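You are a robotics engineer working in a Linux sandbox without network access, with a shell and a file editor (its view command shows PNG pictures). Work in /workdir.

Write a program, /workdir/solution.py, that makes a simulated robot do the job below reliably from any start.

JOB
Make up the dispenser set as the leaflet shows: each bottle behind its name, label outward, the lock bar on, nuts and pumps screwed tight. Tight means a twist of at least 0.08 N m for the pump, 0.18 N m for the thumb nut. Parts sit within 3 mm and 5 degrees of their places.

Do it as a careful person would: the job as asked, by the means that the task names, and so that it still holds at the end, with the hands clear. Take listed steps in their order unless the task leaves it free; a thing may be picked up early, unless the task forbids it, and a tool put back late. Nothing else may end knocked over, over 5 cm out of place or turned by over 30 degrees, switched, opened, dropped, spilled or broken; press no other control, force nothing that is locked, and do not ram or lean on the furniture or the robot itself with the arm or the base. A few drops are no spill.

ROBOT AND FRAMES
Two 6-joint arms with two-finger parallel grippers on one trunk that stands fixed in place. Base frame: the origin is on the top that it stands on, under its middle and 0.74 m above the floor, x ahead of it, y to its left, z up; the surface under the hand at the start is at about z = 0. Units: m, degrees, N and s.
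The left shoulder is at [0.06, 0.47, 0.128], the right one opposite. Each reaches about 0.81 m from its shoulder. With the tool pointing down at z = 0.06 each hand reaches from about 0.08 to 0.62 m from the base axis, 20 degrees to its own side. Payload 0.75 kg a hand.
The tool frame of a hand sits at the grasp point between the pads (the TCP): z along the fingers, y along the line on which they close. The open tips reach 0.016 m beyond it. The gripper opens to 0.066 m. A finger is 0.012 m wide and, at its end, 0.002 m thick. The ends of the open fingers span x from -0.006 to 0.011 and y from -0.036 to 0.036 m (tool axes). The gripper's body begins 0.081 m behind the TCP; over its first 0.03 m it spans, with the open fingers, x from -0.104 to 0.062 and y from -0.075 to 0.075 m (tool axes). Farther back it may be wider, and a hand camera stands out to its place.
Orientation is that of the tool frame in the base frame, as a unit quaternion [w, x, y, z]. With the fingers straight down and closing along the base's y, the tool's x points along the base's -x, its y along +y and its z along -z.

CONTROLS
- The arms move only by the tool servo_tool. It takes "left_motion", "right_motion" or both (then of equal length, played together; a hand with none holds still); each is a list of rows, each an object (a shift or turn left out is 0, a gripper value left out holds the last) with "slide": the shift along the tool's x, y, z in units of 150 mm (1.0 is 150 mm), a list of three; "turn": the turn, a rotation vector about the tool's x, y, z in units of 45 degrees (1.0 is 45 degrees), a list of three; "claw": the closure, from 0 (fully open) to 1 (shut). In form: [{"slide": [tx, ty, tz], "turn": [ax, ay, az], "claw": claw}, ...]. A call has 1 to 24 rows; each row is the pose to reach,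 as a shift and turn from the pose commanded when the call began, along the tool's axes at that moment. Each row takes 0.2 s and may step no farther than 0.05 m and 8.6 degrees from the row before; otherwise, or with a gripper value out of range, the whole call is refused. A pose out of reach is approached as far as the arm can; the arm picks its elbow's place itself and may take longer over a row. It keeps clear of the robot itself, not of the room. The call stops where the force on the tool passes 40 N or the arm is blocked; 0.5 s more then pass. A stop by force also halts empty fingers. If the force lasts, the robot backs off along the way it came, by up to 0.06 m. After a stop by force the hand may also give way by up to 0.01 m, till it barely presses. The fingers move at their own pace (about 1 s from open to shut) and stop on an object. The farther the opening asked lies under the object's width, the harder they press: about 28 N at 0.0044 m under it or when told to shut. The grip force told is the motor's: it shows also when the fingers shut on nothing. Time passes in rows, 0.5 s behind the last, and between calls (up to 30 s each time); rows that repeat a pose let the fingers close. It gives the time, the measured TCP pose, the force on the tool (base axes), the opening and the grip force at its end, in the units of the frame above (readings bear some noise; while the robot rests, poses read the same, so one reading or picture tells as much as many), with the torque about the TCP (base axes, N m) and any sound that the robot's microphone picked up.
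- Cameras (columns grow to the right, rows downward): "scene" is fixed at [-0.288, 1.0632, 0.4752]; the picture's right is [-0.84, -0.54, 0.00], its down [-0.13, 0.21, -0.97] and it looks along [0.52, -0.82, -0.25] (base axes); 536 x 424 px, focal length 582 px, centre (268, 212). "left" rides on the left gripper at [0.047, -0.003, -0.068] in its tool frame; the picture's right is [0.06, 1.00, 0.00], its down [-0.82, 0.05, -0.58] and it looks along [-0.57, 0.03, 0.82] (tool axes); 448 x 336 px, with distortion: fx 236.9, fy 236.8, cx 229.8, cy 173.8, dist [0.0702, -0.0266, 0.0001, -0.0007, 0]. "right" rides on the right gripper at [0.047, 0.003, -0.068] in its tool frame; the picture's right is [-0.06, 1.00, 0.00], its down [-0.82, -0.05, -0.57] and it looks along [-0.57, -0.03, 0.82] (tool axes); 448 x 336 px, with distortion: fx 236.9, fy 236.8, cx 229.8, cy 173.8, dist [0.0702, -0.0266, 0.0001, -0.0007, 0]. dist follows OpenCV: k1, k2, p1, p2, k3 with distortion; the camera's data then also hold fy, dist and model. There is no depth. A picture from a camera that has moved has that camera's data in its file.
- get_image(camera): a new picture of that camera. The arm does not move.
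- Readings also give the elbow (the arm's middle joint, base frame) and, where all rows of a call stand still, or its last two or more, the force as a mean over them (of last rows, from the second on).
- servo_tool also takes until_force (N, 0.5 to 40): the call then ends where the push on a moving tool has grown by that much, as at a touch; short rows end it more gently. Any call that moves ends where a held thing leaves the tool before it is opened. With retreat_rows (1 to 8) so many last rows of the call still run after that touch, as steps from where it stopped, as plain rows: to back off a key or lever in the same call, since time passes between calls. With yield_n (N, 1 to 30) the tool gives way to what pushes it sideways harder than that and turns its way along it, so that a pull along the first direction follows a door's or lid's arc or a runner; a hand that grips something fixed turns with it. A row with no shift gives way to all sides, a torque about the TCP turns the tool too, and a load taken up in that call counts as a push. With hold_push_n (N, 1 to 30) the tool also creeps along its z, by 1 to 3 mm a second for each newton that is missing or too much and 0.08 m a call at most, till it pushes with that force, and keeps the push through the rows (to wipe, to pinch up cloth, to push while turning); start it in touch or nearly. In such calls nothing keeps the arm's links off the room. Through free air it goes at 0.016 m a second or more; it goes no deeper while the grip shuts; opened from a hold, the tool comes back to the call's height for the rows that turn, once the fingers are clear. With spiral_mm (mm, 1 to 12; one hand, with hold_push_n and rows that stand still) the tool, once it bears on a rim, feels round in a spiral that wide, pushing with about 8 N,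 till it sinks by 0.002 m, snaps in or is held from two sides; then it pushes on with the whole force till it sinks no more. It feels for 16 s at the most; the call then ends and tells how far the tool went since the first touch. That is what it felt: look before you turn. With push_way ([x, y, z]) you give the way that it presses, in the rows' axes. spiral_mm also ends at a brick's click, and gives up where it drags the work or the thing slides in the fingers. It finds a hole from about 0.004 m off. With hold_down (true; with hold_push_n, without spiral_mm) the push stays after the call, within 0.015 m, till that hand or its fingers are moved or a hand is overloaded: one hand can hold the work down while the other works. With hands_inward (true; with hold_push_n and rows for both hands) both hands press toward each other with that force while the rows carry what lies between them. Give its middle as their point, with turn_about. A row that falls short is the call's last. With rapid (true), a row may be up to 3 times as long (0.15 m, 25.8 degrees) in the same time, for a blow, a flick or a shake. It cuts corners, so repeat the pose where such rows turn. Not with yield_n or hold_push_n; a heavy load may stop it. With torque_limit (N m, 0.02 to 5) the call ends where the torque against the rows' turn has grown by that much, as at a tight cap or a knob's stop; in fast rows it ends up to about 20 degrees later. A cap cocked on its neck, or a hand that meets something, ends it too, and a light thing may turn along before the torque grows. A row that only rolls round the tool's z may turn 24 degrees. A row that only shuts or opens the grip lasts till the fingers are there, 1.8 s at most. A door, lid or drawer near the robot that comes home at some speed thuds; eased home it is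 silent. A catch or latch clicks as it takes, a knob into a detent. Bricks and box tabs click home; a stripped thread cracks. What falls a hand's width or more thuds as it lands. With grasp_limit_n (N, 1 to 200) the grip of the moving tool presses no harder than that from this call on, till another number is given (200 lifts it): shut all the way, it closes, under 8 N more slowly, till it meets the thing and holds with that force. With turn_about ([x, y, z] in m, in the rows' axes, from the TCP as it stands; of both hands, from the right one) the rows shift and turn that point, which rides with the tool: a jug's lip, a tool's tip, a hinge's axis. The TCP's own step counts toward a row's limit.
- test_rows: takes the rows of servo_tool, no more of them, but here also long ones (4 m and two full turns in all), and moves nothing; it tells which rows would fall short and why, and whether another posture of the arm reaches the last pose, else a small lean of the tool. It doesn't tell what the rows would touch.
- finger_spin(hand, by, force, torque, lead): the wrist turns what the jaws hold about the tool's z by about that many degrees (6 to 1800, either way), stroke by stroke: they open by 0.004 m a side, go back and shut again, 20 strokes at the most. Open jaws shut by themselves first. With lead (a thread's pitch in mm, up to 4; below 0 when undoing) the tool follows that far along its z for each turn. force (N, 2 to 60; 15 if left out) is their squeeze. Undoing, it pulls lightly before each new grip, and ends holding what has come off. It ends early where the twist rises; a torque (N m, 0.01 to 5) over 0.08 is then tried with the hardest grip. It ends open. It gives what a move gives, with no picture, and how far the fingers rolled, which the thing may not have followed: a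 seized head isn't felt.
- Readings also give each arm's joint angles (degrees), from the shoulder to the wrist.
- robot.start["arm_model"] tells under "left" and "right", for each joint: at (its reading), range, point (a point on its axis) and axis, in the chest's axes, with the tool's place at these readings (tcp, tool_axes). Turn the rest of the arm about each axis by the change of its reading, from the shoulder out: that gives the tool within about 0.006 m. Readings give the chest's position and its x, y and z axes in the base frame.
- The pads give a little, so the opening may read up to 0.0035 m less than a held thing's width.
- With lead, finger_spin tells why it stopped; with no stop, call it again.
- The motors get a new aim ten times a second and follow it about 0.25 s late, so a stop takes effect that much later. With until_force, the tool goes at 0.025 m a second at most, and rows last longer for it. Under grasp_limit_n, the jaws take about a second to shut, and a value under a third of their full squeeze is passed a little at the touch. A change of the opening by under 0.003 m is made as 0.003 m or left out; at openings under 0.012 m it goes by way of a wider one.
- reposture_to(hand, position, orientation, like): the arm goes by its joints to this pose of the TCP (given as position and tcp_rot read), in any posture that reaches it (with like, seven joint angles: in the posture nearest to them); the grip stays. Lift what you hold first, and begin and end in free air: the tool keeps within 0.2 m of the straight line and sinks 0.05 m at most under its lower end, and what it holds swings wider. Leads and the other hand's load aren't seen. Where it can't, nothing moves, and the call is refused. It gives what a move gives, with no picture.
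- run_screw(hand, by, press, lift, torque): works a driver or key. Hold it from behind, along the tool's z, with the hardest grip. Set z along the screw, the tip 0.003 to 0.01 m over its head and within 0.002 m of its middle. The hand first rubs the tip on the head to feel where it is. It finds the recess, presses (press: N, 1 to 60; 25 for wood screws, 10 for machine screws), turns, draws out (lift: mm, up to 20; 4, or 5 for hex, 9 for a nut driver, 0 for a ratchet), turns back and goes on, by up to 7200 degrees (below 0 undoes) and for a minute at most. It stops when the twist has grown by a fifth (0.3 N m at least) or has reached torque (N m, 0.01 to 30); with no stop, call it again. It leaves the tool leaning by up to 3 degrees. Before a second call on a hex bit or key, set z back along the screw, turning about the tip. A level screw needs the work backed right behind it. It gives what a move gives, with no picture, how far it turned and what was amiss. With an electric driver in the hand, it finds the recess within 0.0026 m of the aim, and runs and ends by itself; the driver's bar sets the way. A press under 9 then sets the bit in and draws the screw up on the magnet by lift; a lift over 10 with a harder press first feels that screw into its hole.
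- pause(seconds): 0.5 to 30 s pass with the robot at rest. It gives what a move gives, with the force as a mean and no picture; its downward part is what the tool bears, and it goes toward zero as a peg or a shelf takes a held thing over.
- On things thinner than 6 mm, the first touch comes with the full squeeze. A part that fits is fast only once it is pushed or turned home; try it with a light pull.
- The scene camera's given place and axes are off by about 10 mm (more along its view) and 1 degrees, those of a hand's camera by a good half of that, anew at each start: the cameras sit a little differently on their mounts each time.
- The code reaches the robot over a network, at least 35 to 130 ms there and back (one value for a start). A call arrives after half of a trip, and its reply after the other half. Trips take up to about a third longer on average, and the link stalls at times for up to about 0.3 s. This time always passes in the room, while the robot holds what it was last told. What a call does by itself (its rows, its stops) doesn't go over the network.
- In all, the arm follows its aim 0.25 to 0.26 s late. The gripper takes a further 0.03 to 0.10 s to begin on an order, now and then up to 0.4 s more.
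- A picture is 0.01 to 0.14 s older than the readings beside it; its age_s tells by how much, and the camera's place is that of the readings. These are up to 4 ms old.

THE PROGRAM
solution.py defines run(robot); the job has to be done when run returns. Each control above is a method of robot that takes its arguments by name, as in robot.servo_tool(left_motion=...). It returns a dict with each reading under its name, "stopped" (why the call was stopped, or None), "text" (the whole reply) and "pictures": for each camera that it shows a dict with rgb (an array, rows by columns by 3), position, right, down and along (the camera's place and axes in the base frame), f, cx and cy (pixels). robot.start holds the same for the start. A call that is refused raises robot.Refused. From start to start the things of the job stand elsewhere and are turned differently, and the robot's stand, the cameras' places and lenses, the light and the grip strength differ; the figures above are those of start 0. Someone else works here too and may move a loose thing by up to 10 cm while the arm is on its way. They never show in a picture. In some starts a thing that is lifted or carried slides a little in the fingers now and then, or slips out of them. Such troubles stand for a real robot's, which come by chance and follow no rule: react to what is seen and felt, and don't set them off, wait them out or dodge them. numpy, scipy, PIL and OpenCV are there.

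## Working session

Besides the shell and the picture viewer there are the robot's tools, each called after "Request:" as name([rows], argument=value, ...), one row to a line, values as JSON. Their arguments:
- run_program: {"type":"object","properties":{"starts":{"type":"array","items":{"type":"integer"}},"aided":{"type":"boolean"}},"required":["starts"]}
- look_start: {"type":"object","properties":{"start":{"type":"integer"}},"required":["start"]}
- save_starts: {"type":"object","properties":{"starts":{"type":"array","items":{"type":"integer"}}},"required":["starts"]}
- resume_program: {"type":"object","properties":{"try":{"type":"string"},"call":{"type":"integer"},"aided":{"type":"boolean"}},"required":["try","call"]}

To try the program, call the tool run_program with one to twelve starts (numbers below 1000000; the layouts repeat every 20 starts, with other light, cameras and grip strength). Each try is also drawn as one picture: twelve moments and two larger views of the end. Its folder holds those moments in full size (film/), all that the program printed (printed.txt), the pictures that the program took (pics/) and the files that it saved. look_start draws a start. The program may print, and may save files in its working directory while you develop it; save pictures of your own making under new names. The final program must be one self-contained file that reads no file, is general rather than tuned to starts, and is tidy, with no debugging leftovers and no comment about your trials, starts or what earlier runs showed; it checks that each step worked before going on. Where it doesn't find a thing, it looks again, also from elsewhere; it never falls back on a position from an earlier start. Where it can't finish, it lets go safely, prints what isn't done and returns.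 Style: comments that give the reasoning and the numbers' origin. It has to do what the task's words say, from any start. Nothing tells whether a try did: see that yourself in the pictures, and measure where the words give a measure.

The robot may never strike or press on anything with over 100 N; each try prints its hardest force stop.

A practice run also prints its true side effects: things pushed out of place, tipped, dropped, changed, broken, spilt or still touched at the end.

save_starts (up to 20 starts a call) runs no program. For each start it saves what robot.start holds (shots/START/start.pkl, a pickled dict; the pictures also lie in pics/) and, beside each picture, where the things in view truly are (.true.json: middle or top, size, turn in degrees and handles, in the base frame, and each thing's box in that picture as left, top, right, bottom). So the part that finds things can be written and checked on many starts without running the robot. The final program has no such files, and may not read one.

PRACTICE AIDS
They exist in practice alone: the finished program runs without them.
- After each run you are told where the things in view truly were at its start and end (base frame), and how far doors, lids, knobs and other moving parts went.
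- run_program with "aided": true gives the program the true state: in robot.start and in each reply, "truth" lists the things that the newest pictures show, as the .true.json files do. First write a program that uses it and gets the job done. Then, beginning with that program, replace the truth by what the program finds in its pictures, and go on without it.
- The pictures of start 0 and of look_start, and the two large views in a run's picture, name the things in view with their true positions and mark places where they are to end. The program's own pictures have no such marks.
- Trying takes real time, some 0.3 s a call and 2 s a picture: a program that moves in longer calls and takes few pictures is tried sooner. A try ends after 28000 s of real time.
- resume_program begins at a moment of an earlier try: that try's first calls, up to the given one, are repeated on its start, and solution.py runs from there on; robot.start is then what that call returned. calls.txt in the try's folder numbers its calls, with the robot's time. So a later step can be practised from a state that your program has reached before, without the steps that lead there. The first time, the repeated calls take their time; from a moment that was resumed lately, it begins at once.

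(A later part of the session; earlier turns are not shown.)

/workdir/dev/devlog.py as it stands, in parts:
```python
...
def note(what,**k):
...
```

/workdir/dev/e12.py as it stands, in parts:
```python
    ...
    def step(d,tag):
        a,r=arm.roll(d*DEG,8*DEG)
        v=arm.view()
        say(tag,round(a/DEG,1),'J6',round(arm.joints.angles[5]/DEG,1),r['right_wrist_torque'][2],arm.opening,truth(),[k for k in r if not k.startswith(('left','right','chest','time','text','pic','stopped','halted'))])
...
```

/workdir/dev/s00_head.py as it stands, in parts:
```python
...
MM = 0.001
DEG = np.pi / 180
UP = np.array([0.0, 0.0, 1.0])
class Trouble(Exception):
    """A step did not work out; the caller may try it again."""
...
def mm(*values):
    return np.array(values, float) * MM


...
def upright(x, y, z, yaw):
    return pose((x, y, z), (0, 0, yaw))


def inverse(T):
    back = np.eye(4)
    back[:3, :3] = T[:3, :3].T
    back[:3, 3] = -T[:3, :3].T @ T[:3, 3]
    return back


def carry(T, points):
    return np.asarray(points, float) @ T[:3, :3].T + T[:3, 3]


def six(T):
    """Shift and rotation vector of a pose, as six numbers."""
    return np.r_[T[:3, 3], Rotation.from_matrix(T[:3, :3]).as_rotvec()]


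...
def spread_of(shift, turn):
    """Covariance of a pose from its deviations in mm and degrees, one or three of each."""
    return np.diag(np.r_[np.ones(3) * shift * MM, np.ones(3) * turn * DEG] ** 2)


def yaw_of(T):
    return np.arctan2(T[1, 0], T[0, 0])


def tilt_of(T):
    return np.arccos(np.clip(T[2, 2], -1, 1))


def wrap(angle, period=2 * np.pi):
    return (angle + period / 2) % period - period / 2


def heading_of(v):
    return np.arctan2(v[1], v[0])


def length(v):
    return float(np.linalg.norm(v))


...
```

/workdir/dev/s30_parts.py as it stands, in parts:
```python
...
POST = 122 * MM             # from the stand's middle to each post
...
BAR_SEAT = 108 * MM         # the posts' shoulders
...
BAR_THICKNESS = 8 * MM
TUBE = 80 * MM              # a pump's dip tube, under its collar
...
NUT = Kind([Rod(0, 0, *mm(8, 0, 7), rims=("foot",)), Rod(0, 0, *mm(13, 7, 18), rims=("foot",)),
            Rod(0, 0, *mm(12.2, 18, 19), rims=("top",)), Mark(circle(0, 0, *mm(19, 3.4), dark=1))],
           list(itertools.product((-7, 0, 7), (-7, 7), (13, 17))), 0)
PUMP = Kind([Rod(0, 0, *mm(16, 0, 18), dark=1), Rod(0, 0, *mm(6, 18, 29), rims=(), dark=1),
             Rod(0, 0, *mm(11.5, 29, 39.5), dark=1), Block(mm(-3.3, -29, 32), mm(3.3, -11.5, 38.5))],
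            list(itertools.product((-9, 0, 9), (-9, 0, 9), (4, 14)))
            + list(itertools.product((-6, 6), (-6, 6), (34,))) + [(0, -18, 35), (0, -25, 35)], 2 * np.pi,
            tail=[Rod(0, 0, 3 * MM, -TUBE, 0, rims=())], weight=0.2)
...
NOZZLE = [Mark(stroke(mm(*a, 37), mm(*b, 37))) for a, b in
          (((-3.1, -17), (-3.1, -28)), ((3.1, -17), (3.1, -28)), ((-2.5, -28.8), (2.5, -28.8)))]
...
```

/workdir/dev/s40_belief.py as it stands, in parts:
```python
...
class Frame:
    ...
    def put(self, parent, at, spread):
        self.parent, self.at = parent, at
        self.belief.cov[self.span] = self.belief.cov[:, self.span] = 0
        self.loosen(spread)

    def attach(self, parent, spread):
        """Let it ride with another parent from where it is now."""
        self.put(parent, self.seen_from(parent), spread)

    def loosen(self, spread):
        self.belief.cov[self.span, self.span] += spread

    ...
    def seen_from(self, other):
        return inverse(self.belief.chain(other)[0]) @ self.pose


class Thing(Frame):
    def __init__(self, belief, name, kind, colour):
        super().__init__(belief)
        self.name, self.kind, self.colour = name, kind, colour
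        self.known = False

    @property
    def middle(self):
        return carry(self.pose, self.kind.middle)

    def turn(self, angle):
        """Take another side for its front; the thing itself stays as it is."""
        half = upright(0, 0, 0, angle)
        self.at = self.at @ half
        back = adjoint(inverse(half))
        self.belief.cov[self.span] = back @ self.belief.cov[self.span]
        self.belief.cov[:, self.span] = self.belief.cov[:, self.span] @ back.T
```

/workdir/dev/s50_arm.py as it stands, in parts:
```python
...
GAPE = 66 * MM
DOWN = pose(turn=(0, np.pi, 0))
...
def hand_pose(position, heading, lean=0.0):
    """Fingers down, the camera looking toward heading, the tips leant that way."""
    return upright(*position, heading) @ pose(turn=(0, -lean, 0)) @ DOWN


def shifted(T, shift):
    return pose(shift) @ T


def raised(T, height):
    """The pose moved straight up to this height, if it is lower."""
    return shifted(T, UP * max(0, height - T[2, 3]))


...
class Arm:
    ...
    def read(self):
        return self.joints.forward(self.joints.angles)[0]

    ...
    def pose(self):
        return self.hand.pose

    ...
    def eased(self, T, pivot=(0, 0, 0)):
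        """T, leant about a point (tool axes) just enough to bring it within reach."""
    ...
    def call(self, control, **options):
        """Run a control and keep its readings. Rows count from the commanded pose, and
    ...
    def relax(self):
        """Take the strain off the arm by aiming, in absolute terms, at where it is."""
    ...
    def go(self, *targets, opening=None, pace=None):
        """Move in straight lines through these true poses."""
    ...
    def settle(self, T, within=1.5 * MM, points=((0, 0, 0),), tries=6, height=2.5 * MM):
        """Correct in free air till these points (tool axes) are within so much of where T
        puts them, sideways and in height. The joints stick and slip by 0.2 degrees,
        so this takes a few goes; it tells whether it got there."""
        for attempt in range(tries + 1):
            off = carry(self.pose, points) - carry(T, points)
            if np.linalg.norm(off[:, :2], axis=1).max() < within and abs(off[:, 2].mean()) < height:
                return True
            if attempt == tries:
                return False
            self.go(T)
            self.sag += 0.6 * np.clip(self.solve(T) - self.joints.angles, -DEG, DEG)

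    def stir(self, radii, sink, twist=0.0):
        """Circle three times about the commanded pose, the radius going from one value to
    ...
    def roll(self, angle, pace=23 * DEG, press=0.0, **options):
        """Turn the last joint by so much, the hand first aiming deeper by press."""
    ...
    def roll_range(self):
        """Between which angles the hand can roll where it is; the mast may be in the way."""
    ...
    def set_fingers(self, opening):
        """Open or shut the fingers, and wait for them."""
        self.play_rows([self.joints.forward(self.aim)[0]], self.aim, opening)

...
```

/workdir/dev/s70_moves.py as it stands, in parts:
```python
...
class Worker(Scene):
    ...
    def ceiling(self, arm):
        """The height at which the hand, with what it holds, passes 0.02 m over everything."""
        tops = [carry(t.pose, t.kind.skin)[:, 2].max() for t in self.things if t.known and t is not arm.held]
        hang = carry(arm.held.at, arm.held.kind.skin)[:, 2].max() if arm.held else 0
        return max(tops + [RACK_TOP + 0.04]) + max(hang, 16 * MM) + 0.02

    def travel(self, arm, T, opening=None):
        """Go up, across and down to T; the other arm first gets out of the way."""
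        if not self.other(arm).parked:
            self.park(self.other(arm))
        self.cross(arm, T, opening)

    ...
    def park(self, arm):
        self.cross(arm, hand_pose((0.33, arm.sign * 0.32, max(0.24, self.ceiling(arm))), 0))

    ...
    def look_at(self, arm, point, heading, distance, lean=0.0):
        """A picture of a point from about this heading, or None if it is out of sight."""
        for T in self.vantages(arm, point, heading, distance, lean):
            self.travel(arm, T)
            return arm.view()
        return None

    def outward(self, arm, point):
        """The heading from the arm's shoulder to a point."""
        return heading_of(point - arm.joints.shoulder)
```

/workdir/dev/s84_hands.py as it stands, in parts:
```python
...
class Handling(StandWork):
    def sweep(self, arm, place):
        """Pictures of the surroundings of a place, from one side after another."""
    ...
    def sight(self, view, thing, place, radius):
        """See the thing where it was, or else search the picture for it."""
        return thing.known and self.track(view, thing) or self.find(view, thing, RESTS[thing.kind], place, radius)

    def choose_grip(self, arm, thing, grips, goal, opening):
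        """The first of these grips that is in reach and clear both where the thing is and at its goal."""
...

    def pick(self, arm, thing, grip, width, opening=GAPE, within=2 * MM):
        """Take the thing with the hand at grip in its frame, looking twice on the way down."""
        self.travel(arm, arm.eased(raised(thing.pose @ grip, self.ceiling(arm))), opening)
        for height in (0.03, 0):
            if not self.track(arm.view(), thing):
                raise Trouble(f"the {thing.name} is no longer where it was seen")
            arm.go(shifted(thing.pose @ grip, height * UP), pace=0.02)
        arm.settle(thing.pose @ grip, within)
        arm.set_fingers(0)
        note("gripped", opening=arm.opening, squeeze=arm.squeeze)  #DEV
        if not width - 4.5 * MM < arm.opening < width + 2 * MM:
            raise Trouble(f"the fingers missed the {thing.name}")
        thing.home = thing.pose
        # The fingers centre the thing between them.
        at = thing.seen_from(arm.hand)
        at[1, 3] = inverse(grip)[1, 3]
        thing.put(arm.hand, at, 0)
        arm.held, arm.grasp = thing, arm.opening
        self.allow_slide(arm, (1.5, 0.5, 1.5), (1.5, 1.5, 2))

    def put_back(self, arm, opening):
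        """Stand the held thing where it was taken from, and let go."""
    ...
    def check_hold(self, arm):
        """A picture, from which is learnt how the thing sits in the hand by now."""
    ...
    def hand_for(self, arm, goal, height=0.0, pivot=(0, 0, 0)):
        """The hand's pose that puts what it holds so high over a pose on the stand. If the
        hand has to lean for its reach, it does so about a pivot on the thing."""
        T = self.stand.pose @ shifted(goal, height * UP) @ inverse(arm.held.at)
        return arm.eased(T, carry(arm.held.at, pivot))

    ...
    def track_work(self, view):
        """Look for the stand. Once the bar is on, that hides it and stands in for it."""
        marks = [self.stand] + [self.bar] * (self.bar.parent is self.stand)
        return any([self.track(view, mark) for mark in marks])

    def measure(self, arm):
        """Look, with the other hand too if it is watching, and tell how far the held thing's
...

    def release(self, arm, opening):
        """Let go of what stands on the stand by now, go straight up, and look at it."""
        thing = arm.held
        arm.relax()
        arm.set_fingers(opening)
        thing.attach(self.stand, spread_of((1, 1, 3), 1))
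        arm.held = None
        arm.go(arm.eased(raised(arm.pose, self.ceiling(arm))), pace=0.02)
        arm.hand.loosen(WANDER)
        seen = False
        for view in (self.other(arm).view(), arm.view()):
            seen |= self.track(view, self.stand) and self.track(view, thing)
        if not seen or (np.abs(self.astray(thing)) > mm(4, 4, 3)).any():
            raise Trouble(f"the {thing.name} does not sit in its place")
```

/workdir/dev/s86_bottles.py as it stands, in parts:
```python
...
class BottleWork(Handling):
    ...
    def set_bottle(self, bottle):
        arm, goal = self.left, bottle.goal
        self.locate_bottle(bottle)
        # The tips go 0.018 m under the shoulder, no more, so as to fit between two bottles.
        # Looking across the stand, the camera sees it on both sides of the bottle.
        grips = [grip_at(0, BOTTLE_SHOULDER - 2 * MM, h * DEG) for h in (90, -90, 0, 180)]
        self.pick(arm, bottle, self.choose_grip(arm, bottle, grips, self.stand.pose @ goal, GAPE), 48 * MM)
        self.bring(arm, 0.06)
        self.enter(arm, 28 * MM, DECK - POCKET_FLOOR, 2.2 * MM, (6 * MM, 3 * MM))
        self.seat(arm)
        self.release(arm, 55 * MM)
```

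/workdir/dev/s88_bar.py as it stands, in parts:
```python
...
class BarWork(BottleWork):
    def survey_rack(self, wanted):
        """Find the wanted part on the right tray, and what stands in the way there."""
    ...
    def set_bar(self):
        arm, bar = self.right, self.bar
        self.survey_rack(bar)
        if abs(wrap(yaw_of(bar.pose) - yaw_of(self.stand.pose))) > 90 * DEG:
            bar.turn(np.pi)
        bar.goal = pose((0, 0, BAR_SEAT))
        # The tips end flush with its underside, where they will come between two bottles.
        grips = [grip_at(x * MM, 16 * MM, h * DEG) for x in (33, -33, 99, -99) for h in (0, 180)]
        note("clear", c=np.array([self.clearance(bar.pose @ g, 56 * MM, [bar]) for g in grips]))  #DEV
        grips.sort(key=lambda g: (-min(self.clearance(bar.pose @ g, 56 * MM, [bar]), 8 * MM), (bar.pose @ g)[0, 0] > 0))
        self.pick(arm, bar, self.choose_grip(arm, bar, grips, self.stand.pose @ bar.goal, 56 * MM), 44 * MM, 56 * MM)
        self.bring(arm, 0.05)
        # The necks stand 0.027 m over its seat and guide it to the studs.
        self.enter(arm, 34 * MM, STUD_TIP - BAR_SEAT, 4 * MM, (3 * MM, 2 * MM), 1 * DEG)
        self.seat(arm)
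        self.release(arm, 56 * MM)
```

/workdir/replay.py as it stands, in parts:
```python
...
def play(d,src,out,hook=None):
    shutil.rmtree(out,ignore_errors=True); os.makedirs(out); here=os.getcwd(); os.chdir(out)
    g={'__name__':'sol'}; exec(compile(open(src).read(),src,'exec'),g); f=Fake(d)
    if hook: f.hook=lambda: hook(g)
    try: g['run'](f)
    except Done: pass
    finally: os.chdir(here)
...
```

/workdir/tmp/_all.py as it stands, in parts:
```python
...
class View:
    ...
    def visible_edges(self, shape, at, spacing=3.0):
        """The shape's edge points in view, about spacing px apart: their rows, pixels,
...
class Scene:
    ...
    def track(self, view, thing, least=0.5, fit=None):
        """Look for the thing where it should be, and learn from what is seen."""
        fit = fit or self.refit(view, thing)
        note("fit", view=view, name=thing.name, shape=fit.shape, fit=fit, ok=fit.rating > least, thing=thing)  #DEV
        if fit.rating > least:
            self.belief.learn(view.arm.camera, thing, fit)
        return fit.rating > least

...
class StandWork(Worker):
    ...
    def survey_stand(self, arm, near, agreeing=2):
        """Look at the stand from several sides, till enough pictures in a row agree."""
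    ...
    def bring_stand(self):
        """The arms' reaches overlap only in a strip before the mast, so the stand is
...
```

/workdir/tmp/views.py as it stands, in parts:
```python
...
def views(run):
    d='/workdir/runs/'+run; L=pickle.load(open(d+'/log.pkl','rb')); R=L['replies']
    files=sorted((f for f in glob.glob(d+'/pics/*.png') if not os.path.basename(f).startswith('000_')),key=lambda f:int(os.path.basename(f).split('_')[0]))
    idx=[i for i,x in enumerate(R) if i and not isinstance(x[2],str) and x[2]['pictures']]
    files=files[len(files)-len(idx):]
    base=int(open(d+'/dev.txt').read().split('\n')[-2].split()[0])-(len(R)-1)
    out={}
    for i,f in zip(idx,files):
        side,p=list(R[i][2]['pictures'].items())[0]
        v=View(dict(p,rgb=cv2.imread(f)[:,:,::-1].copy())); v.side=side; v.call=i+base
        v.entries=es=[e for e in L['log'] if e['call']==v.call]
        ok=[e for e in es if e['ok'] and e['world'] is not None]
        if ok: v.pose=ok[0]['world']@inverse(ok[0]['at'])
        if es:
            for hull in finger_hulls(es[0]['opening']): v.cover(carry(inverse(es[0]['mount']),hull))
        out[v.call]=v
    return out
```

View /workdir/tmp/m.png

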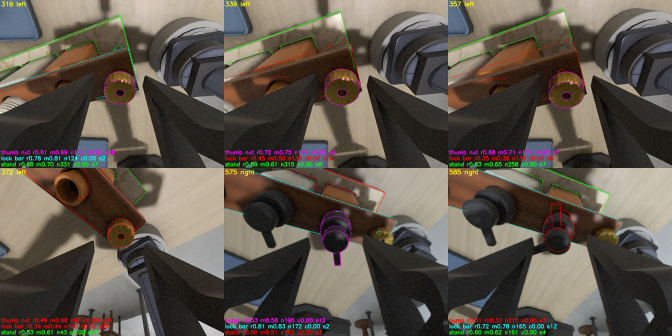

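```bash
cd /workdir && cat > dev/s90_nuts.py <<'EOF'


# ---------------------------------------------------------------- nuts and pumps

class Thread:
    """How a part screws on (mm). It rests at rim over its place when it misses the
    thread's end, and at start when it has dropped onto the thread."""

    def __init__(self, lead, start, rim, width, tight):
        self.lead, self.start, self.rim, self.width = mm(lead, start, rim, width)
        self.tight = tight                          # N m, as the task asks
        self.turn = 2 * np.pi * start / lead        # from start to tight
        self.opening = self.width + 14 * MM


THREADS = {NUT: Thread(lead=1, start=6, rim=12, width=26, tight=0.18),
           PUMP: Thread(lead=4, start=8, rim=14, width=32, tight=0.08)}
PUMP_SEAT = 120.5 * MM
PUMP_TOP = 39.5 * MM
# Grips on the roll's axis. A nut carried by its upper 8 mm stays upright when it is
# pushed from below; turning is done with the tips 5 mm over the part's foot.
CARRY_GRIP = mm(0, 0, 26)
TURN_GRIP = mm(0, 0, 21)
ROLL_FRICTION = 0.14    # N m; the most that the last joint reads when it turns freely


class ScrewWork(BarWork):
    def hang_on(self, arm):
        """Drop the held part onto its thread, and let go. There is under 1 mm of play, less
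        than the arm can aim, so the part is set on the rim and feels its way round."""
        thing, thread = arm.held, THREADS[arm.held.kind]
        for _ in range(4):
            arm.go(self.hand_for(arm, thing.goal, thread.rim + 15 * MM), pace=0.005)
            if self.measure(arm)[0, 2] > thread.rim + 2 * MM:
                arm.settle(self.hand_for(arm, thing.goal, thread.rim + 7 * MM), 1 * MM, [thing.at[:3, 3]], 4)
            arm.go(self.hand_for(arm, thing.goal, thread.rim - 1 * MM), pace=0.002)
            if length(self.measure(arm)[0, :2]) < 5 * MM:
                # A harder push than 2 N would tip the part between the fingertips.
                arm.call("servo_tool", **{arm.side + "_motion": [{}] * 4}, hold_push_n=2, spiral_mm=3)
                self.measure(arm)       # a part that has tipped takes two looks to follow
                off = self.measure(arm)[0]
                if off[2] < thread.start + 3.5 * MM and length(off[:2]) < 4.5 * MM and tilt_of(thing.pose) < 12 * DEG:
                    arm.relax()
                    arm.set_fingers(thread.opening)
                    arm.held, thing.turned = None, 0.0
                    return self.on_thread(thing, thing.pose[:3, 3], yaw_of(thing.pose))
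            arm.relax()
            arm.go(shifted(arm.pose, 0.025 * UP), pace=0.003)
            self.measure(arm)
            if tilt_of(DOWN @ thing.at) > 6 * DEG:
                break
        raise Trouble(f"the {thing.name} does not go onto its thread")

    def on_thread(self, thing, point, yaw):
        """Note the part as upright on an axis through this point, as high as its turns put it."""
        thread = THREADS[thing.kind]
        height = (self.stand.pose @ thing.goal)[2, 3] + thread.start * max(0, 1 - thing.turned / thread.turn)
        thing.put(self.stand, inverse(self.stand.pose) @ upright(*point[:2], height, yaw), spread_of((2, 2, 1), (0.5, 0.5, 3)))

    def rise_over(self, arm, pump):
        """Lift the open fingers clear of the nozzle, which they would turn back with them."""
        T = arm.eased(raised(arm.pose, pump.pose[2, 3] + PUMP_TOP + 0.03))     # the tips 0.014 m over it
        arm.go(T, pace=0.012)
        arm.settle(T, 8 * MM, height=5 * MM)

    def regrip(self, arm, thing, low, centre):
        """Turn the open hand back as far as low allows, centre it if asked, and shut it."""
        rolled, heading = low, heading_of(-arm.pose[:3, 0])
        if thing.kind is PUMP:      # the nozzle has to lie between the fingers, one way or the other
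            rolled += (arm.rolled + heading - heading_of(thing.pose[:3, 1]) - low) % np.pi
            self.rise_over(arm, thing)
        T = hand_pose(thing.pose[:3, 3] + TURN_GRIP, heading - (rolled - arm.rolled))
        arm.roll(rolled - arm.rolled)
        if centre or thing.kind is PUMP:
            arm.go(T, pace=0.008)
            arm.settle(T, 1.5 * MM, tries=4)
        self.grasp(arm, thing, THREADS[thing.kind].width)

    def tighten(self, arm, tight, friction):
        """Turn on in steps of 3 degrees, and tell whether the twist reached tight. It goes on
        to twice that, or till the pads have slid for 12 degrees; more would squeeze the part out."""
        twists = []
        while len(twists) < 12 and max(twists, default=0) < 2 * tight and sum(np.array(twists) > 0.8 * tight) < 4:
            twists.append(arm.roll(3 * DEG)[arm.side + "_wrist_torque"][2] - friction)
        note("tighten", twists=np.array(twists), friction=float(friction))  #DEV
        return max(twists) > tight

    def screw(self, arm, thing):
        """Run the part down its thread stroke by stroke, and tighten it."""
        thread, free, centre = THREADS[thing.kind], [], True
        low, high = arm.roll_range()
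        note("range", low=low / DEG, high=high / DEG)  #DEV
        for _ in range(int(2 * thread.turn / min(high - low, np.pi))):
            self.regrip(arm, thing, low, centre)
            before, gripped = arm.rolled, arm.pose[:3, 3]
            stroke = high - 20 * DEG * (thing.turned + high - before > 0.9 * thread.turn) - before
            # The hand goes down with the thread, or it would draw the bottle up.
            reply = arm.roll(stroke, 9 * DEG, thread.lead * stroke / (2 * np.pi), torque_limit=0.7 * thread.tight)
            note("stroke", by=(arm.rolled - before) / DEG, torque=reply[arm.side + "_wrist_torque"][2], opening=arm.opening, at=arm.pose)  #DEV
            centre = bool(reply["stopped"])
            if not centre:
                free.append(reply[arm.side + "_wrist_torque"][2])
            tight = centre and self.tighten(arm, thread.tight, np.median(free or [ROLL_FRICTION]))
            # The part has held the hand on its axis, which is thereby known better than by eye.
            thing.turned += arm.rolled - before
            self.on_thread(thing, (gripped + arm.pose[:3, 3]) / 2, yaw_of(thing.pose) - (arm.rolled - before))
            if tight and thing.turned < 0.75 * thread.turn:     # it has jammed askew: undo it and start anew
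                undone = arm.rolled - low
                arm.roll(-undone, 9 * DEG, -thread.lead * undone / (2 * np.pi))
                thing.turned, tight = max(0, thing.turned - undone), False
                self.on_thread(thing, thing.pose[:3, 3], yaw_of(thing.pose) + undone)
            arm.set_fingers(thread.opening)
            if tight:
                note("screwed", total=thing.turned / DEG)  #DEV
                thing.put(self.stand, pose(thing.goal[:3, 3], six(thing.at)[3:]), spread_of((1, 1, 1), (0.5, 0.5, 8)))
                return arm.go(arm.eased(raised(arm.pose, self.ceiling(arm))), pace=0.015)
        thing.turned = None
        raise Trouble(f"the {thing.name} turns without getting tight")

    def return_to(self, arm, thing):
        """Come back with the open hand to a part that is already on its thread."""
        T = hand_pose(thing.pose[:3, 3] + TURN_GRIP, self.outward(arm, thing.middle))
        self.travel(arm, arm.eased(raised(T, self.ceiling(arm))), THREADS[thing.kind].opening)
        view = arm.view()
        if not self.track_work(view) | self.track(view, thing, 0.4):
            raise Trouble(f"the {thing.name} is no longer where it was seen")

    def locate_nut(self, nut):
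        place = nut.middle if nut.known else np.array([0.36, 0.28, 0])
        for view in self.sweep(self.left, place):
            for other in self.nuts:
                if other is not nut and not other.known:
                    self.sight(view, other, place, 0.2)
            if self.sight(view, nut, place, 0.2):
                return
        raise Trouble("a thumb nut was not found")

    def set_nut(self, nut, end):
        arm = self.left
        if nut.turned is None:
            self.locate_nut(nut)
            nut.turn(self.outward(arm, nut.middle) - yaw_of(nut.pose))
            across = wrap(yaw_of(self.stand.pose), np.pi) - 90 * DEG
            nut.goal = upright(end, 0, BAR_SEAT + BAR_THICKNESS, across - yaw_of(self.stand.pose))
            self.pick(arm, nut, hand_pose(CARRY_GRIP, 0), 26 * MM, 44 * MM, 1.2 * MM)
            arm.go(shifted(arm.pose, 0.03 * UP), pace=0.008)
            self.check_hold(arm)
            self.travel(arm, self.hand_for(arm, nut.goal, 0.04))
            self.measure(arm)
            self.hang_on(arm)
        else:
            self.return_to(arm, nut)
        self.screw(arm, nut)

    def find_nozzle(self, view, pump):
        """Turn the pump's frame to where the picture shows all three edges of its nozzle."""
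        def clearness(at):
            edges = [view.visible_edges(edge, at, 1.5)[1:] for edge in NOZZLE]
            return np.prod([view.steps(*edge, 2)[1].max(1).mean() if len(edge[0]) > 2 else 0 for edge in edges])

        turns = np.arange(0, 360, 4) * DEG
        scores = np.array([clearness(pump.seen_from(view.arm.camera) @ upright(0, 0, 0, turn)) for turn in turns])
        best = turns[scores.argmax()]
        rival = scores[np.abs(wrap(turns - best)) > 20 * DEG].max()
        note("nozzle", turn=best / DEG, best=float(scores.max()), other=float(rival))  #DEV
        pump.turn(best)
        pump.loosen(spread_of(0, (0, 0, 4)))
        return scores.max() > max(0.6, 1.15 * rival)

    def locate_pump(self, pump):
        """Look straight down on the pump, which shows where its nozzle points."""
        for heading in (0, 90, -60):
            if not pump.known:
                self.survey_rack(pump)
            view = self.look_at(self.right, carry(pump.pose, mm(0, 0, 30)), heading * DEG, 0.14, -10 * DEG)
            pump.loosen(spread_of((3, 3, 1), (0.5, 0.5, 3)))
            if view is None:
                continue
            seen = self.sight(view, pump, pump.middle, 0.12) if pump.turned is None else self.track_work(view)
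            if seen and self.find_nozzle(view, pump):
                self.track(view, pump)
                return
        raise Trouble("a pump was not found")

    def feed_tube(self, arm):
        """Lower the held pump's tube through the neck, whose bore leaves it 5 mm of play."""
        pump, rim = arm.held, THREADS[PUMP].rim

        def at(height):     # of the collar over the neck
            return self.hand_for(arm, pump.goal, rim + height, (0, 0, -min(height, TUBE)))

        self.travel(arm, at(TUBE + 0.02))
        for _ in range(3):
            self.measure(arm)
            arm.settle(at(TUBE + 0.011), 1.5 * MM, [carry(pump.at, (0, 0, -TUBE))])
            self.measure(arm)
            off = carry(pump.seen_from(self.stand), (0, 0, -TUBE)) - pump.goal[:3, 3]
            if length(off[:2]) < 2.5 * MM:
                return arm.go(at(TUBE), at(0.06), at(0.04), pace=0.005)
        raise Trouble("the pump's tube cannot be brought over the neck")

    def set_pump(self, pump, bottle):
        arm = self.right
        self.locate_pump(pump)
        if pump.turned is None:
            # It gets tight after two whole turns, so put on facing front it ends as in the leaflet.
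            pump.goal = pose((bottle.goal[0, 3], 0, PUMP_SEAT))
            grips = [hand_pose(TURN_GRIP, h * DEG) for h in (90, -90)]
            grips.sort(key=lambda grip: (self.stand.pose @ pump.goal @ grip)[1, 0])
            grip = self.choose_grip(arm, pump, grips, self.stand.pose @ pump.goal, 46 * MM)
            self.pick(arm, pump, grip, 32 * MM, 46 * MM, 1.2 * MM)
            arm.go(arm.eased(shifted(arm.pose, (TUBE + 0.01) * UP), carry(pump.at, (0, 0, -TUBE))), pace=0.012)
            self.check_hold(arm)
            self.feed_tube(arm)
            self.hang_on(arm)
        else:
            self.return_to(arm, pump)
        self.screw(arm, pump)
EOF
cat > dev/s95_job.py <<'EOF'


# ---------------------------------------------------------------- the job

class Job(ScrewWork):
    def free_hands(self):
        """Stand what a hand holds where it came from, open the fingers, and go up."""
        for arm in self.arms:
            thing = arm.held
            if thing and arm.opening > arm.grasp - 4 * MM:
                arm.relax()
                self.put_back(arm, min(GAPE, arm.grasp + 14 * MM))
            elif thing:
                thing.attach(None, 0)
                thing.known, arm.held = False, None
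            if arm.squeeze > 5:
                arm.relax()
                arm.set_fingers(min(GAPE, arm.opening + 14 * MM))
            if arm.pose[2, 3] < self.ceiling(arm) - 0.015:
                arm.go(arm.eased(raised(arm.pose, self.ceiling(arm))), pace=0.015)

    def persist(self, step, *details):
        """Do a step. After a trouble, free the hands, see where the stand is, and try again."""
        for attempt in range(5):
            try:
                if attempt:
                    self.free_hands()
                    if self.stand.known:
                        self.survey_stand(self.left, self.stand.middle, 1)
                return step(*details)
            except Trouble as trouble:
                note("TROUBLE", text=str(trouble))  #DEV
                problem = trouble
        raise problem

    def place_stand(self):
        for arm, near in ((self.left, np.array([0.37, 0.03, 0])), (self.right, None)):
            self.survey_stand(arm, self.stand.middle if self.stand.known else near, 3)
        self.bring_stand()

    def steps(self):
        """The leaflet's steps in their order, each with what is done after it."""
        for arm in self.arms:
            yield f"finding the {arm.side} camera", self.calibrate, arm
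        yield "bringing the stand within reach", self.place_stand
        yield "reading the names", self.read_names
        for bottle in self.bottles:
            yield f"the {bottle.name}", self.set_bottle, bottle
        yield "the lock bar", self.set_bar
        for nut, end, which in zip(self.nuts, (-POST, POST), ("first", "second")):
            yield f"the {which} thumb nut", self.set_nut, nut, end
        for pump, bottle in zip(self.pumps, self.bottles):
            yield f"the pump of the {bottle.name}", self.set_pump, pump, bottle


def run(robot):
    job = Job(robot)
    steps = list(job.steps())
    try:
        while steps:
            job.persist(*steps[0][1:])
            note("DONE", step=steps[0][0])  #DEV
            steps.pop(0)
        print("The dispenser set is made up.")
    except Trouble as trouble:
        print(f"Gave up, as {trouble}. Not done: {', '.join(step[0] for step in steps)}.")
    try:
        job.free_hands()
        for arm in job.arms:
            if not arm.parked:
                job.park(arm)
    except Trouble as trouble:
        print(f"The hands are not clear, as {trouble}.")
EOF
python3 - <<'EOF'
p='/workdir/dev/s84_hands.py'; s=open(p).read()
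s=s.replace('''        arm.set_fingers(0)
        note("gripped", opening=arm.opening, squeeze=arm.squeeze)  #DEV
        if not width - 4.5 * MM < arm.opening < width + 2 * MM:
            raise Trouble(f"the fingers missed the {thing.name}")
        thing.home = thing.pose
''','''        self.grasp(arm, thing, width)
        if thing.parent is None:
            thing.home = thing.pose
''')
s=s.replace('''    def pick(self, arm''','''    def grasp(self, arm, thing, width):
        """Shut the fingers; the pads' give makes them read up to 3.5 mm less than the width."""
        arm.set_fingers(0)
        note("gripped", opening=arm.opening, squeeze=arm.squeeze)  #DEV
        if not width - 4.5 * MM < arm.opening < width + 2 * MM:
            raise Trouble(f"the fingers missed the {thing.name}")

    def pick(self, arm''')
s=s.replace('''            raise Trouble(f"the {thing.name} does not sit in its place")
''','''            raise Trouble(f"the {thing.name} does not sit in its place")
        thing.put(self.stand, thing.goal, play)
''')
s=s.replace('''    def release(self, arm, opening):
        """Let go of what stands on the stand by now, go straight up, and look at it."""''','''    def release(self, arm, opening, play):
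        """Let go of what stands on the stand by now, go straight up, and look at it. Once it
        is seen in its place, it is known to within the play that it has there."""''')
open(p,'w').write(s)
p='/workdir/dev/s86_bottles.py'; s=open(p).read()
s=s.replace("self.release(arm, 55 * MM)","self.release(arm, 55 * MM, spread_of((0.5, 0.5, 0.2), (0.3, 0.3, 1)))")
open(p,'w').write(s)
p='/workdir/dev/s88_bar.py'; s=open(p).read()
s=s.replace("self.release(arm, 56 * MM)","self.release(arm, 56 * MM, spread_of((0.4, 0.4, 0.2), (0.1, 0.05, 0.15)))")
open(p,'w').write(s)
p='/workdir/dev/s40_belief.py'; s=open(p).read()
s=s.replace('''        self.known = False

''','''        self.known = False
        self.goal = None        # its place on the stand
        self.home = None        # where it was last taken from
        self.turned = None      # how far it has been screwed on, once it is on its thread

''')
open(p,'w').write(s)
p='/workdir/dev/s50_arm.py'; s=open(p).read()
s=s.replace('''            if attempt == tries:
                return False
            self.go(T)
''','''            if attempt == tries:
                return False
            self.go(T)
            if self.pose[2, 3] > T[2, 3] + 0.01:    # in free air the hand never rests so high
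                raise Trouble(f"something is in the way of the {self.side} hand")
''')
open(p,'w').write(s)
EOF
cat > dev/e13.py <<'EOF'
def resume(job):
    for t in job.things: t.turned=None
    job.bar.put(job.stand,job.bar.goal,spread_of((.4,.4,.2),(.1,.05,.15)))
    for b in job.bottles: b.put(job.stand,b.goal,spread_of((.5,.5,.2),(.3,.3,1)))
    for s in list(job.steps())[8:]: job.persist(*s[1:]); note('DONE',step=s[0])
    job.park(job.right)
EOF
python3 build.py dev/e13.py 023_start3 203
```

```text
2072 lines
```

Request:
resume_program(try="023_start3", call=203, aided=true)

```text
start 3: the program crashed; ended at 965 s after 374 calls; force stops 0; side effects: none; picture: runs/044_start3/film.png
truly, at the start (base frame, m): dispenser stand middle [0.352, 0.051, 0.064], turned -176.0 degrees; shampoo bottle middle [0.349, 0.391, 0.068], turned -72.0 degrees; conditioner bottle middle [0.444, 0.422, 0.068], turned -72.0 degrees; body wash bottle middle [0.254, 0.36, 0.068], turned -72.0 degrees; lock bar middle [0.386, -0.247, 0.024], turned -1.0 degrees; pump middle [0.292, -0.335, 0.074], turned -91.0 degrees; pump middle [0.377, -0.337, 0.074], turned -91.0 degrees; pump middle [0.454, -0.315, 0.074], turned -114.0 degrees; thumb nut middle [0.328, 0.295, 0.016], turned 18.0 degrees; thumb nut middle [0.423, 0.326, 0.016], turned 18.0 degrees; blue pump tray middle [0.385, -0.292, 0.047], turned -91.0 degrees; blue bottle tray middle [0.36, 0.358, 0.007], turned -72.0 degrees; dispenser leaflet middle [0.685, 0.013, 0.133], turned -99.0 degrees
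truly, at the end (base frame, m): dispenser stand middle [0.206, 0.0, 0.064], turned -166.0 degrees; shampoo bottle middle [0.269, 0.015, 0.074], turned -166.0 degrees; conditioner bottle middle [0.205, 0.0, 0.074], turned -166.0 degrees; body wash bottle middle [0.142, -0.016, 0.074], turned -166.0 degrees; lock bar middle [0.206, 0.0, 0.112], turned 13.0 degrees; pump middle [0.513, -0.24, 0.027], turned -64.0 degrees; pump middle [0.377, -0.337, 0.074], turned -91.0 degrees; pump middle [0.454, -0.315, 0.074], turned -114.0 degrees; thumb nut middle [0.087, -0.029, 0.125], turned -46.0 degrees; thumb nut middle [0.324, 0.029, 0.125], turned -97.0 degrees; blue bottle tray middle [0.36, 0.358, 0.007], turned -72.0 degrees; blue pump tray middle [0.385, -0.292, 0.047], turned -91.0 degrees
Traceback (most recent call last):
  File "solution.py", line 2062, in run
    try: _run(_Recorder(robot))
         ~~~~^^^^^^^^^^^^^^^^^^
  File "solution.py", line 2002, in run
    resume(job)
    ~~~~~~^^^^^
  File "solution.py", line 1991, in resume
    for s in list(job.steps())[8:]: job.persist(*s[1:]); note('DONE',step=s[0])
                                    ~~~~~~~~~~~^^^^^^^^
  File "solution.py", line 1947, in persist
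    raise problem
  File "solution.py", line 1943, in persist
    return step(*details)
  File "solution.py", line 1899, in set_pump
    self.locate_pump(pump)
    ~~~~~~~~~~~~~~~~^^^^^^
  File "solution.py", line 1869, in locate_pump
    self.survey_rack(pump)
    ~~~~~~~~~~~~~~~~^^^^^^
  File "solution.py", line 1678, in survey_rack
    raise Trouble(f"the {wanted.name} was not found")
<run_path>.Trouble: the pump was not found
```

```bash
cd /workdir && grep -E "stroke|tighten|screwed|range|gripped|TROUBLE|DONE|nozzle|CALL servo.*spiral" runs/044_start3/dev.txt | sed -e "s/'opening'/o/; s/'torque'/t/; s/'by'/by/; s/'squeeze'/sq/" | cut -c1-190; cat runs/044_start3/printed.txt | head
```

```text
217 gripped {o: 0.0246, sq: 20.9}
226 CALL servo_tool {'hold_push_n': 2, 'spiral_mm': 3} t 341.4 the left tool went since the first touch: [-0.0005, 0.0017, -0.0058] | stopped in row 4 (left hand): it sank and bears again, o
232 range {'low': -160.0, 'high': 160.0}
239 gripped {o: 0.0246, sq: 21.5}
240 stroke {by: 319.9032, t: 0.1, o: 0.0246, 'at': '[329.8 19.9 144.6] yaw -40.3 tilt 0.5'}
243 gripped {o: 0.0246, sq: 21.1}
244 stroke {by: 318.6065, t: 0.06, o: 0.0246, 'at': '[334.8 18.1 145.8] yaw -39.8 tilt 1.0'}
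247 gripped {o: 0.0246, sq: 20.7}
248 stroke {by: 319.2565, t: 0.09, o: 0.0246, 'at': '[334.3 17.6 146.3] yaw -40.0 tilt 1.4'}
251 gripped {o: 0.0246, sq: 21.0}
252 stroke {by: 319.4168, t: 0.1, o: 0.0246, 'at': '[334.6 17.6 147.3] yaw -40.1 tilt 1.6'}
255 gripped {o: 0.0253, sq: 21.0}
256 stroke {by: 319.0897, t: 0.1, o: 0.025, 'at': '[333.2 18.5 147.0] yaw -40.2 tilt 1.2'}
259 gripped {o: 0.0246, sq: 21.0}
260 stroke {by: 319.0254, t: 0.08, o: 0.0243, 'at': '[333.9 18.1 146.4] yaw -40.1 tilt 1.5'}
263 gripped {o: 0.025, sq: 20.9}
264 stroke {by: 299.0114, t: 0.23, o: 0.025, 'at': '[332.8 19.7 146.3] yaw -19.9 tilt 1.6'}
267 gripped {o: 0.025, sq: 20.8}
268 stroke {by: 30.1689, t: -0.21, o: 0.024, 'at': '[329.3 12.0 146.7] yaw -111.5 tilt 1.8'}
282 tighten {'twists': [-0.07, -0.06, -0.03, 0.06, -0.17, -0.1, 0.14, -0.09, -0.06, -0.15, -0.05, -0.08], 'friction': 0.1}
288 TROUBLE {'text': 'something is in the way of the left hand'}
295 range {'low': -160.0, 'high': 160.0}
302 gripped {o: 0.0243, sq: 21.2}
303 stroke {by: 81.6946, t: -0.06, o: 0.0, 'at': '[314.7 5.3 135.2] yaw -164.5 tilt 0.9'}
316 tighten {'twists': [-0.07, -0.05, -0.07, -0.07, -0.06, -0.08, -0.07, -0.08, -0.06, -0.09, -0.05, -0.06], 'friction': 0.14}
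324 gripped {o: 0.0202, sq: 20.7}
324 TROUBLE {'text': 'the fingers missed the thumb nut'}
335 range {'low': -160.0, 'high': 160.0}
338 TROUBLE {'text': 'something is in the way of the left hand'}
345 range {'low': -160.0, 'high': 160.0}
352 gripped {o: 0.025, sq: 20.8}
353 stroke {by: 29.4326, t: -0.18, o: 0.0246, 'at': '[329.4 25.6 134.3] yaw -109.5 tilt 0.7'}
366 tighten {'twists': [0.12, 0.21, 0.16, 0.13, 0.13, -0.02, 0.03, 0.0, 0.06, 0.11, -0.17, 0.01], 'friction': 0.14}
367 screwed {'total': 2458.7586}
368 DONE {'step': 'the first thumb nut'}
380 gripped {o: 0.025, sq: 20.7}
394 CALL servo_tool {'hold_push_n': 2, 'spiral_mm': 3} t 602.8 the left tool went since the first touch: [-0.0025, 0.0044, -0.0067] | stopped in row 4 (left hand): it sank and bears again, o
405 CALL servo_tool {'hold_push_n': 2, 'spiral_mm': 3} t 623.3 the left tool went since the first touch: [-0.0022, 0.0026, -0.0062] | stopped in row 4 (left hand): it sank and bears again, o
419 CALL servo_tool {'hold_push_n': 2, 'spiral_mm': 3} t 645.6 the left tool went since the first touch: [-0.0026, 0.003, -0.0056] | stopped in row 4 (left hand): it sank and bears again, or
425 range {'low': -160.0, 'high': 160.0}
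431 gripped {o: 0.0237, sq: 21.1}
432 stroke {by: 316.9582, t: 0.08, o: 0.0198, 'at': '[93.3 -32.8 142.1] yaw -65.9 tilt 0.8'}
435 gripped {o: 0.0237, sq: 20.7}
436 stroke {by: 318.9866, t: 0.07, o: 0.023, 'at': '[92.1 -31.4 141.5] yaw -66.4 tilt 0.7'}
439 gripped {o: 0.0243, sq: 21.2}
440 stroke {by: 183.2023, t: -0.07, o: 0.0, 'at': '[99.0 -31.3 144.1] yaw 70.0 tilt 1.3'}
453 tighten {'twists': [-0.015, 0.005, 0.015, -0.055, 0.005, -0.025, -0.055, -0.005, -0.035, -0.045, -0.005, -0.075], 'friction': 0.075}
457 gripped {o: 0.0246, sq: 20.5}
458 stroke {by: 320.458, t: 0.07, o: 0.0246, 'at': '[86.6 -25.8 138.8] yaw -66.6 tilt 1.7'}
461 gripped {o: 0.0246, sq: 21.1}
462 stroke {by: 318.6992, t: 0.1, o: 0.0246, 'at': '[87.5 -27.5 138.6] yaw -66.6 tilt 1.3'}
465 gripped {o: 0.025, sq: 21.1}
466 stroke {by: 318.8082, t: 0.09, o: 0.0246, 'at': '[87.7 -27.9 137.8] yaw -66.4 tilt 1.2'}
469 gripped {o: 0.0246, sq: 21.1}
470 stroke {by: 299.1638, t: 0.08, o: 0.0246, 'at': '[87.2 -28.4 137.4] yaw -46.8 tilt 1.5'}
473 gripped {o: 0.0246, sq: 20.4}
474 stroke {by: 298.9823, t: 0.11, o: 0.0246, 'at': '[87.3 -28.5 136.5] yaw -46.4 tilt 1.7'}
477 gripped {o: 0.0246, sq: 21.3}
478 stroke {by: 298.9904, t: 0.12, o: 0.0246, 'at': '[86.4 -27.5 135.7] yaw -46.7 tilt 1.7'}
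481 gripped {o: 0.025, sq: 21.5}
482 stroke {by: 299.2134, t: 0.14, o: 0.0246, 'at': '[86.6 -27.4 135.5] yaw -46.8 tilt 1.9'}
485 gripped {o: 0.025, sq: 20.6}
486 stroke {by: 97.6964, t: -0.22, o: 0.0246, 'at': '[96.0 -31.7 135.1] yaw 155.4 tilt 2.0'}
491 tighten {'twists': [0.15, 0.21, 0.18, 0.26], 'friction': 0.09}
492 screwed {'total': 3117.8895}
493 DONE {'step': 'the second thumb nut'}
496 nozzle {'turn': 0.0, 'best': 0.9259, 'other': 0.2234}
506 gripped {o: 0.031, sq: 21.5}
517 CALL servo_tool {'hold_push_n': 2, 'spiral_mm': 3} t 857.7 the right tool went since the first touch: [-0.0009, -0.0039, -0.0001]
522 TROUBLE {'text': 'the pump does not go onto its thread'}
526 TROUBLE {'text': 'something is in the way of the right hand'}
545 TROUBLE {'text': 'the pump was not found'}
561 TROUBLE {'text': 'the pump was not found'}
577 TROUBLE {'text': 'the pump was not found'}
    for s in list(job.steps())[8:]: job.persist(*s[1:]); note('DONE',step=s[0])
Traceback (most recent call last):
  File "solution.py", line 2062, in run
    try: _run(_Recorder(robot))
         ~~~~^^^^^^^^^^^^^^^^^^
  File "solution.py", line 2002, in run
    resume(job)
```

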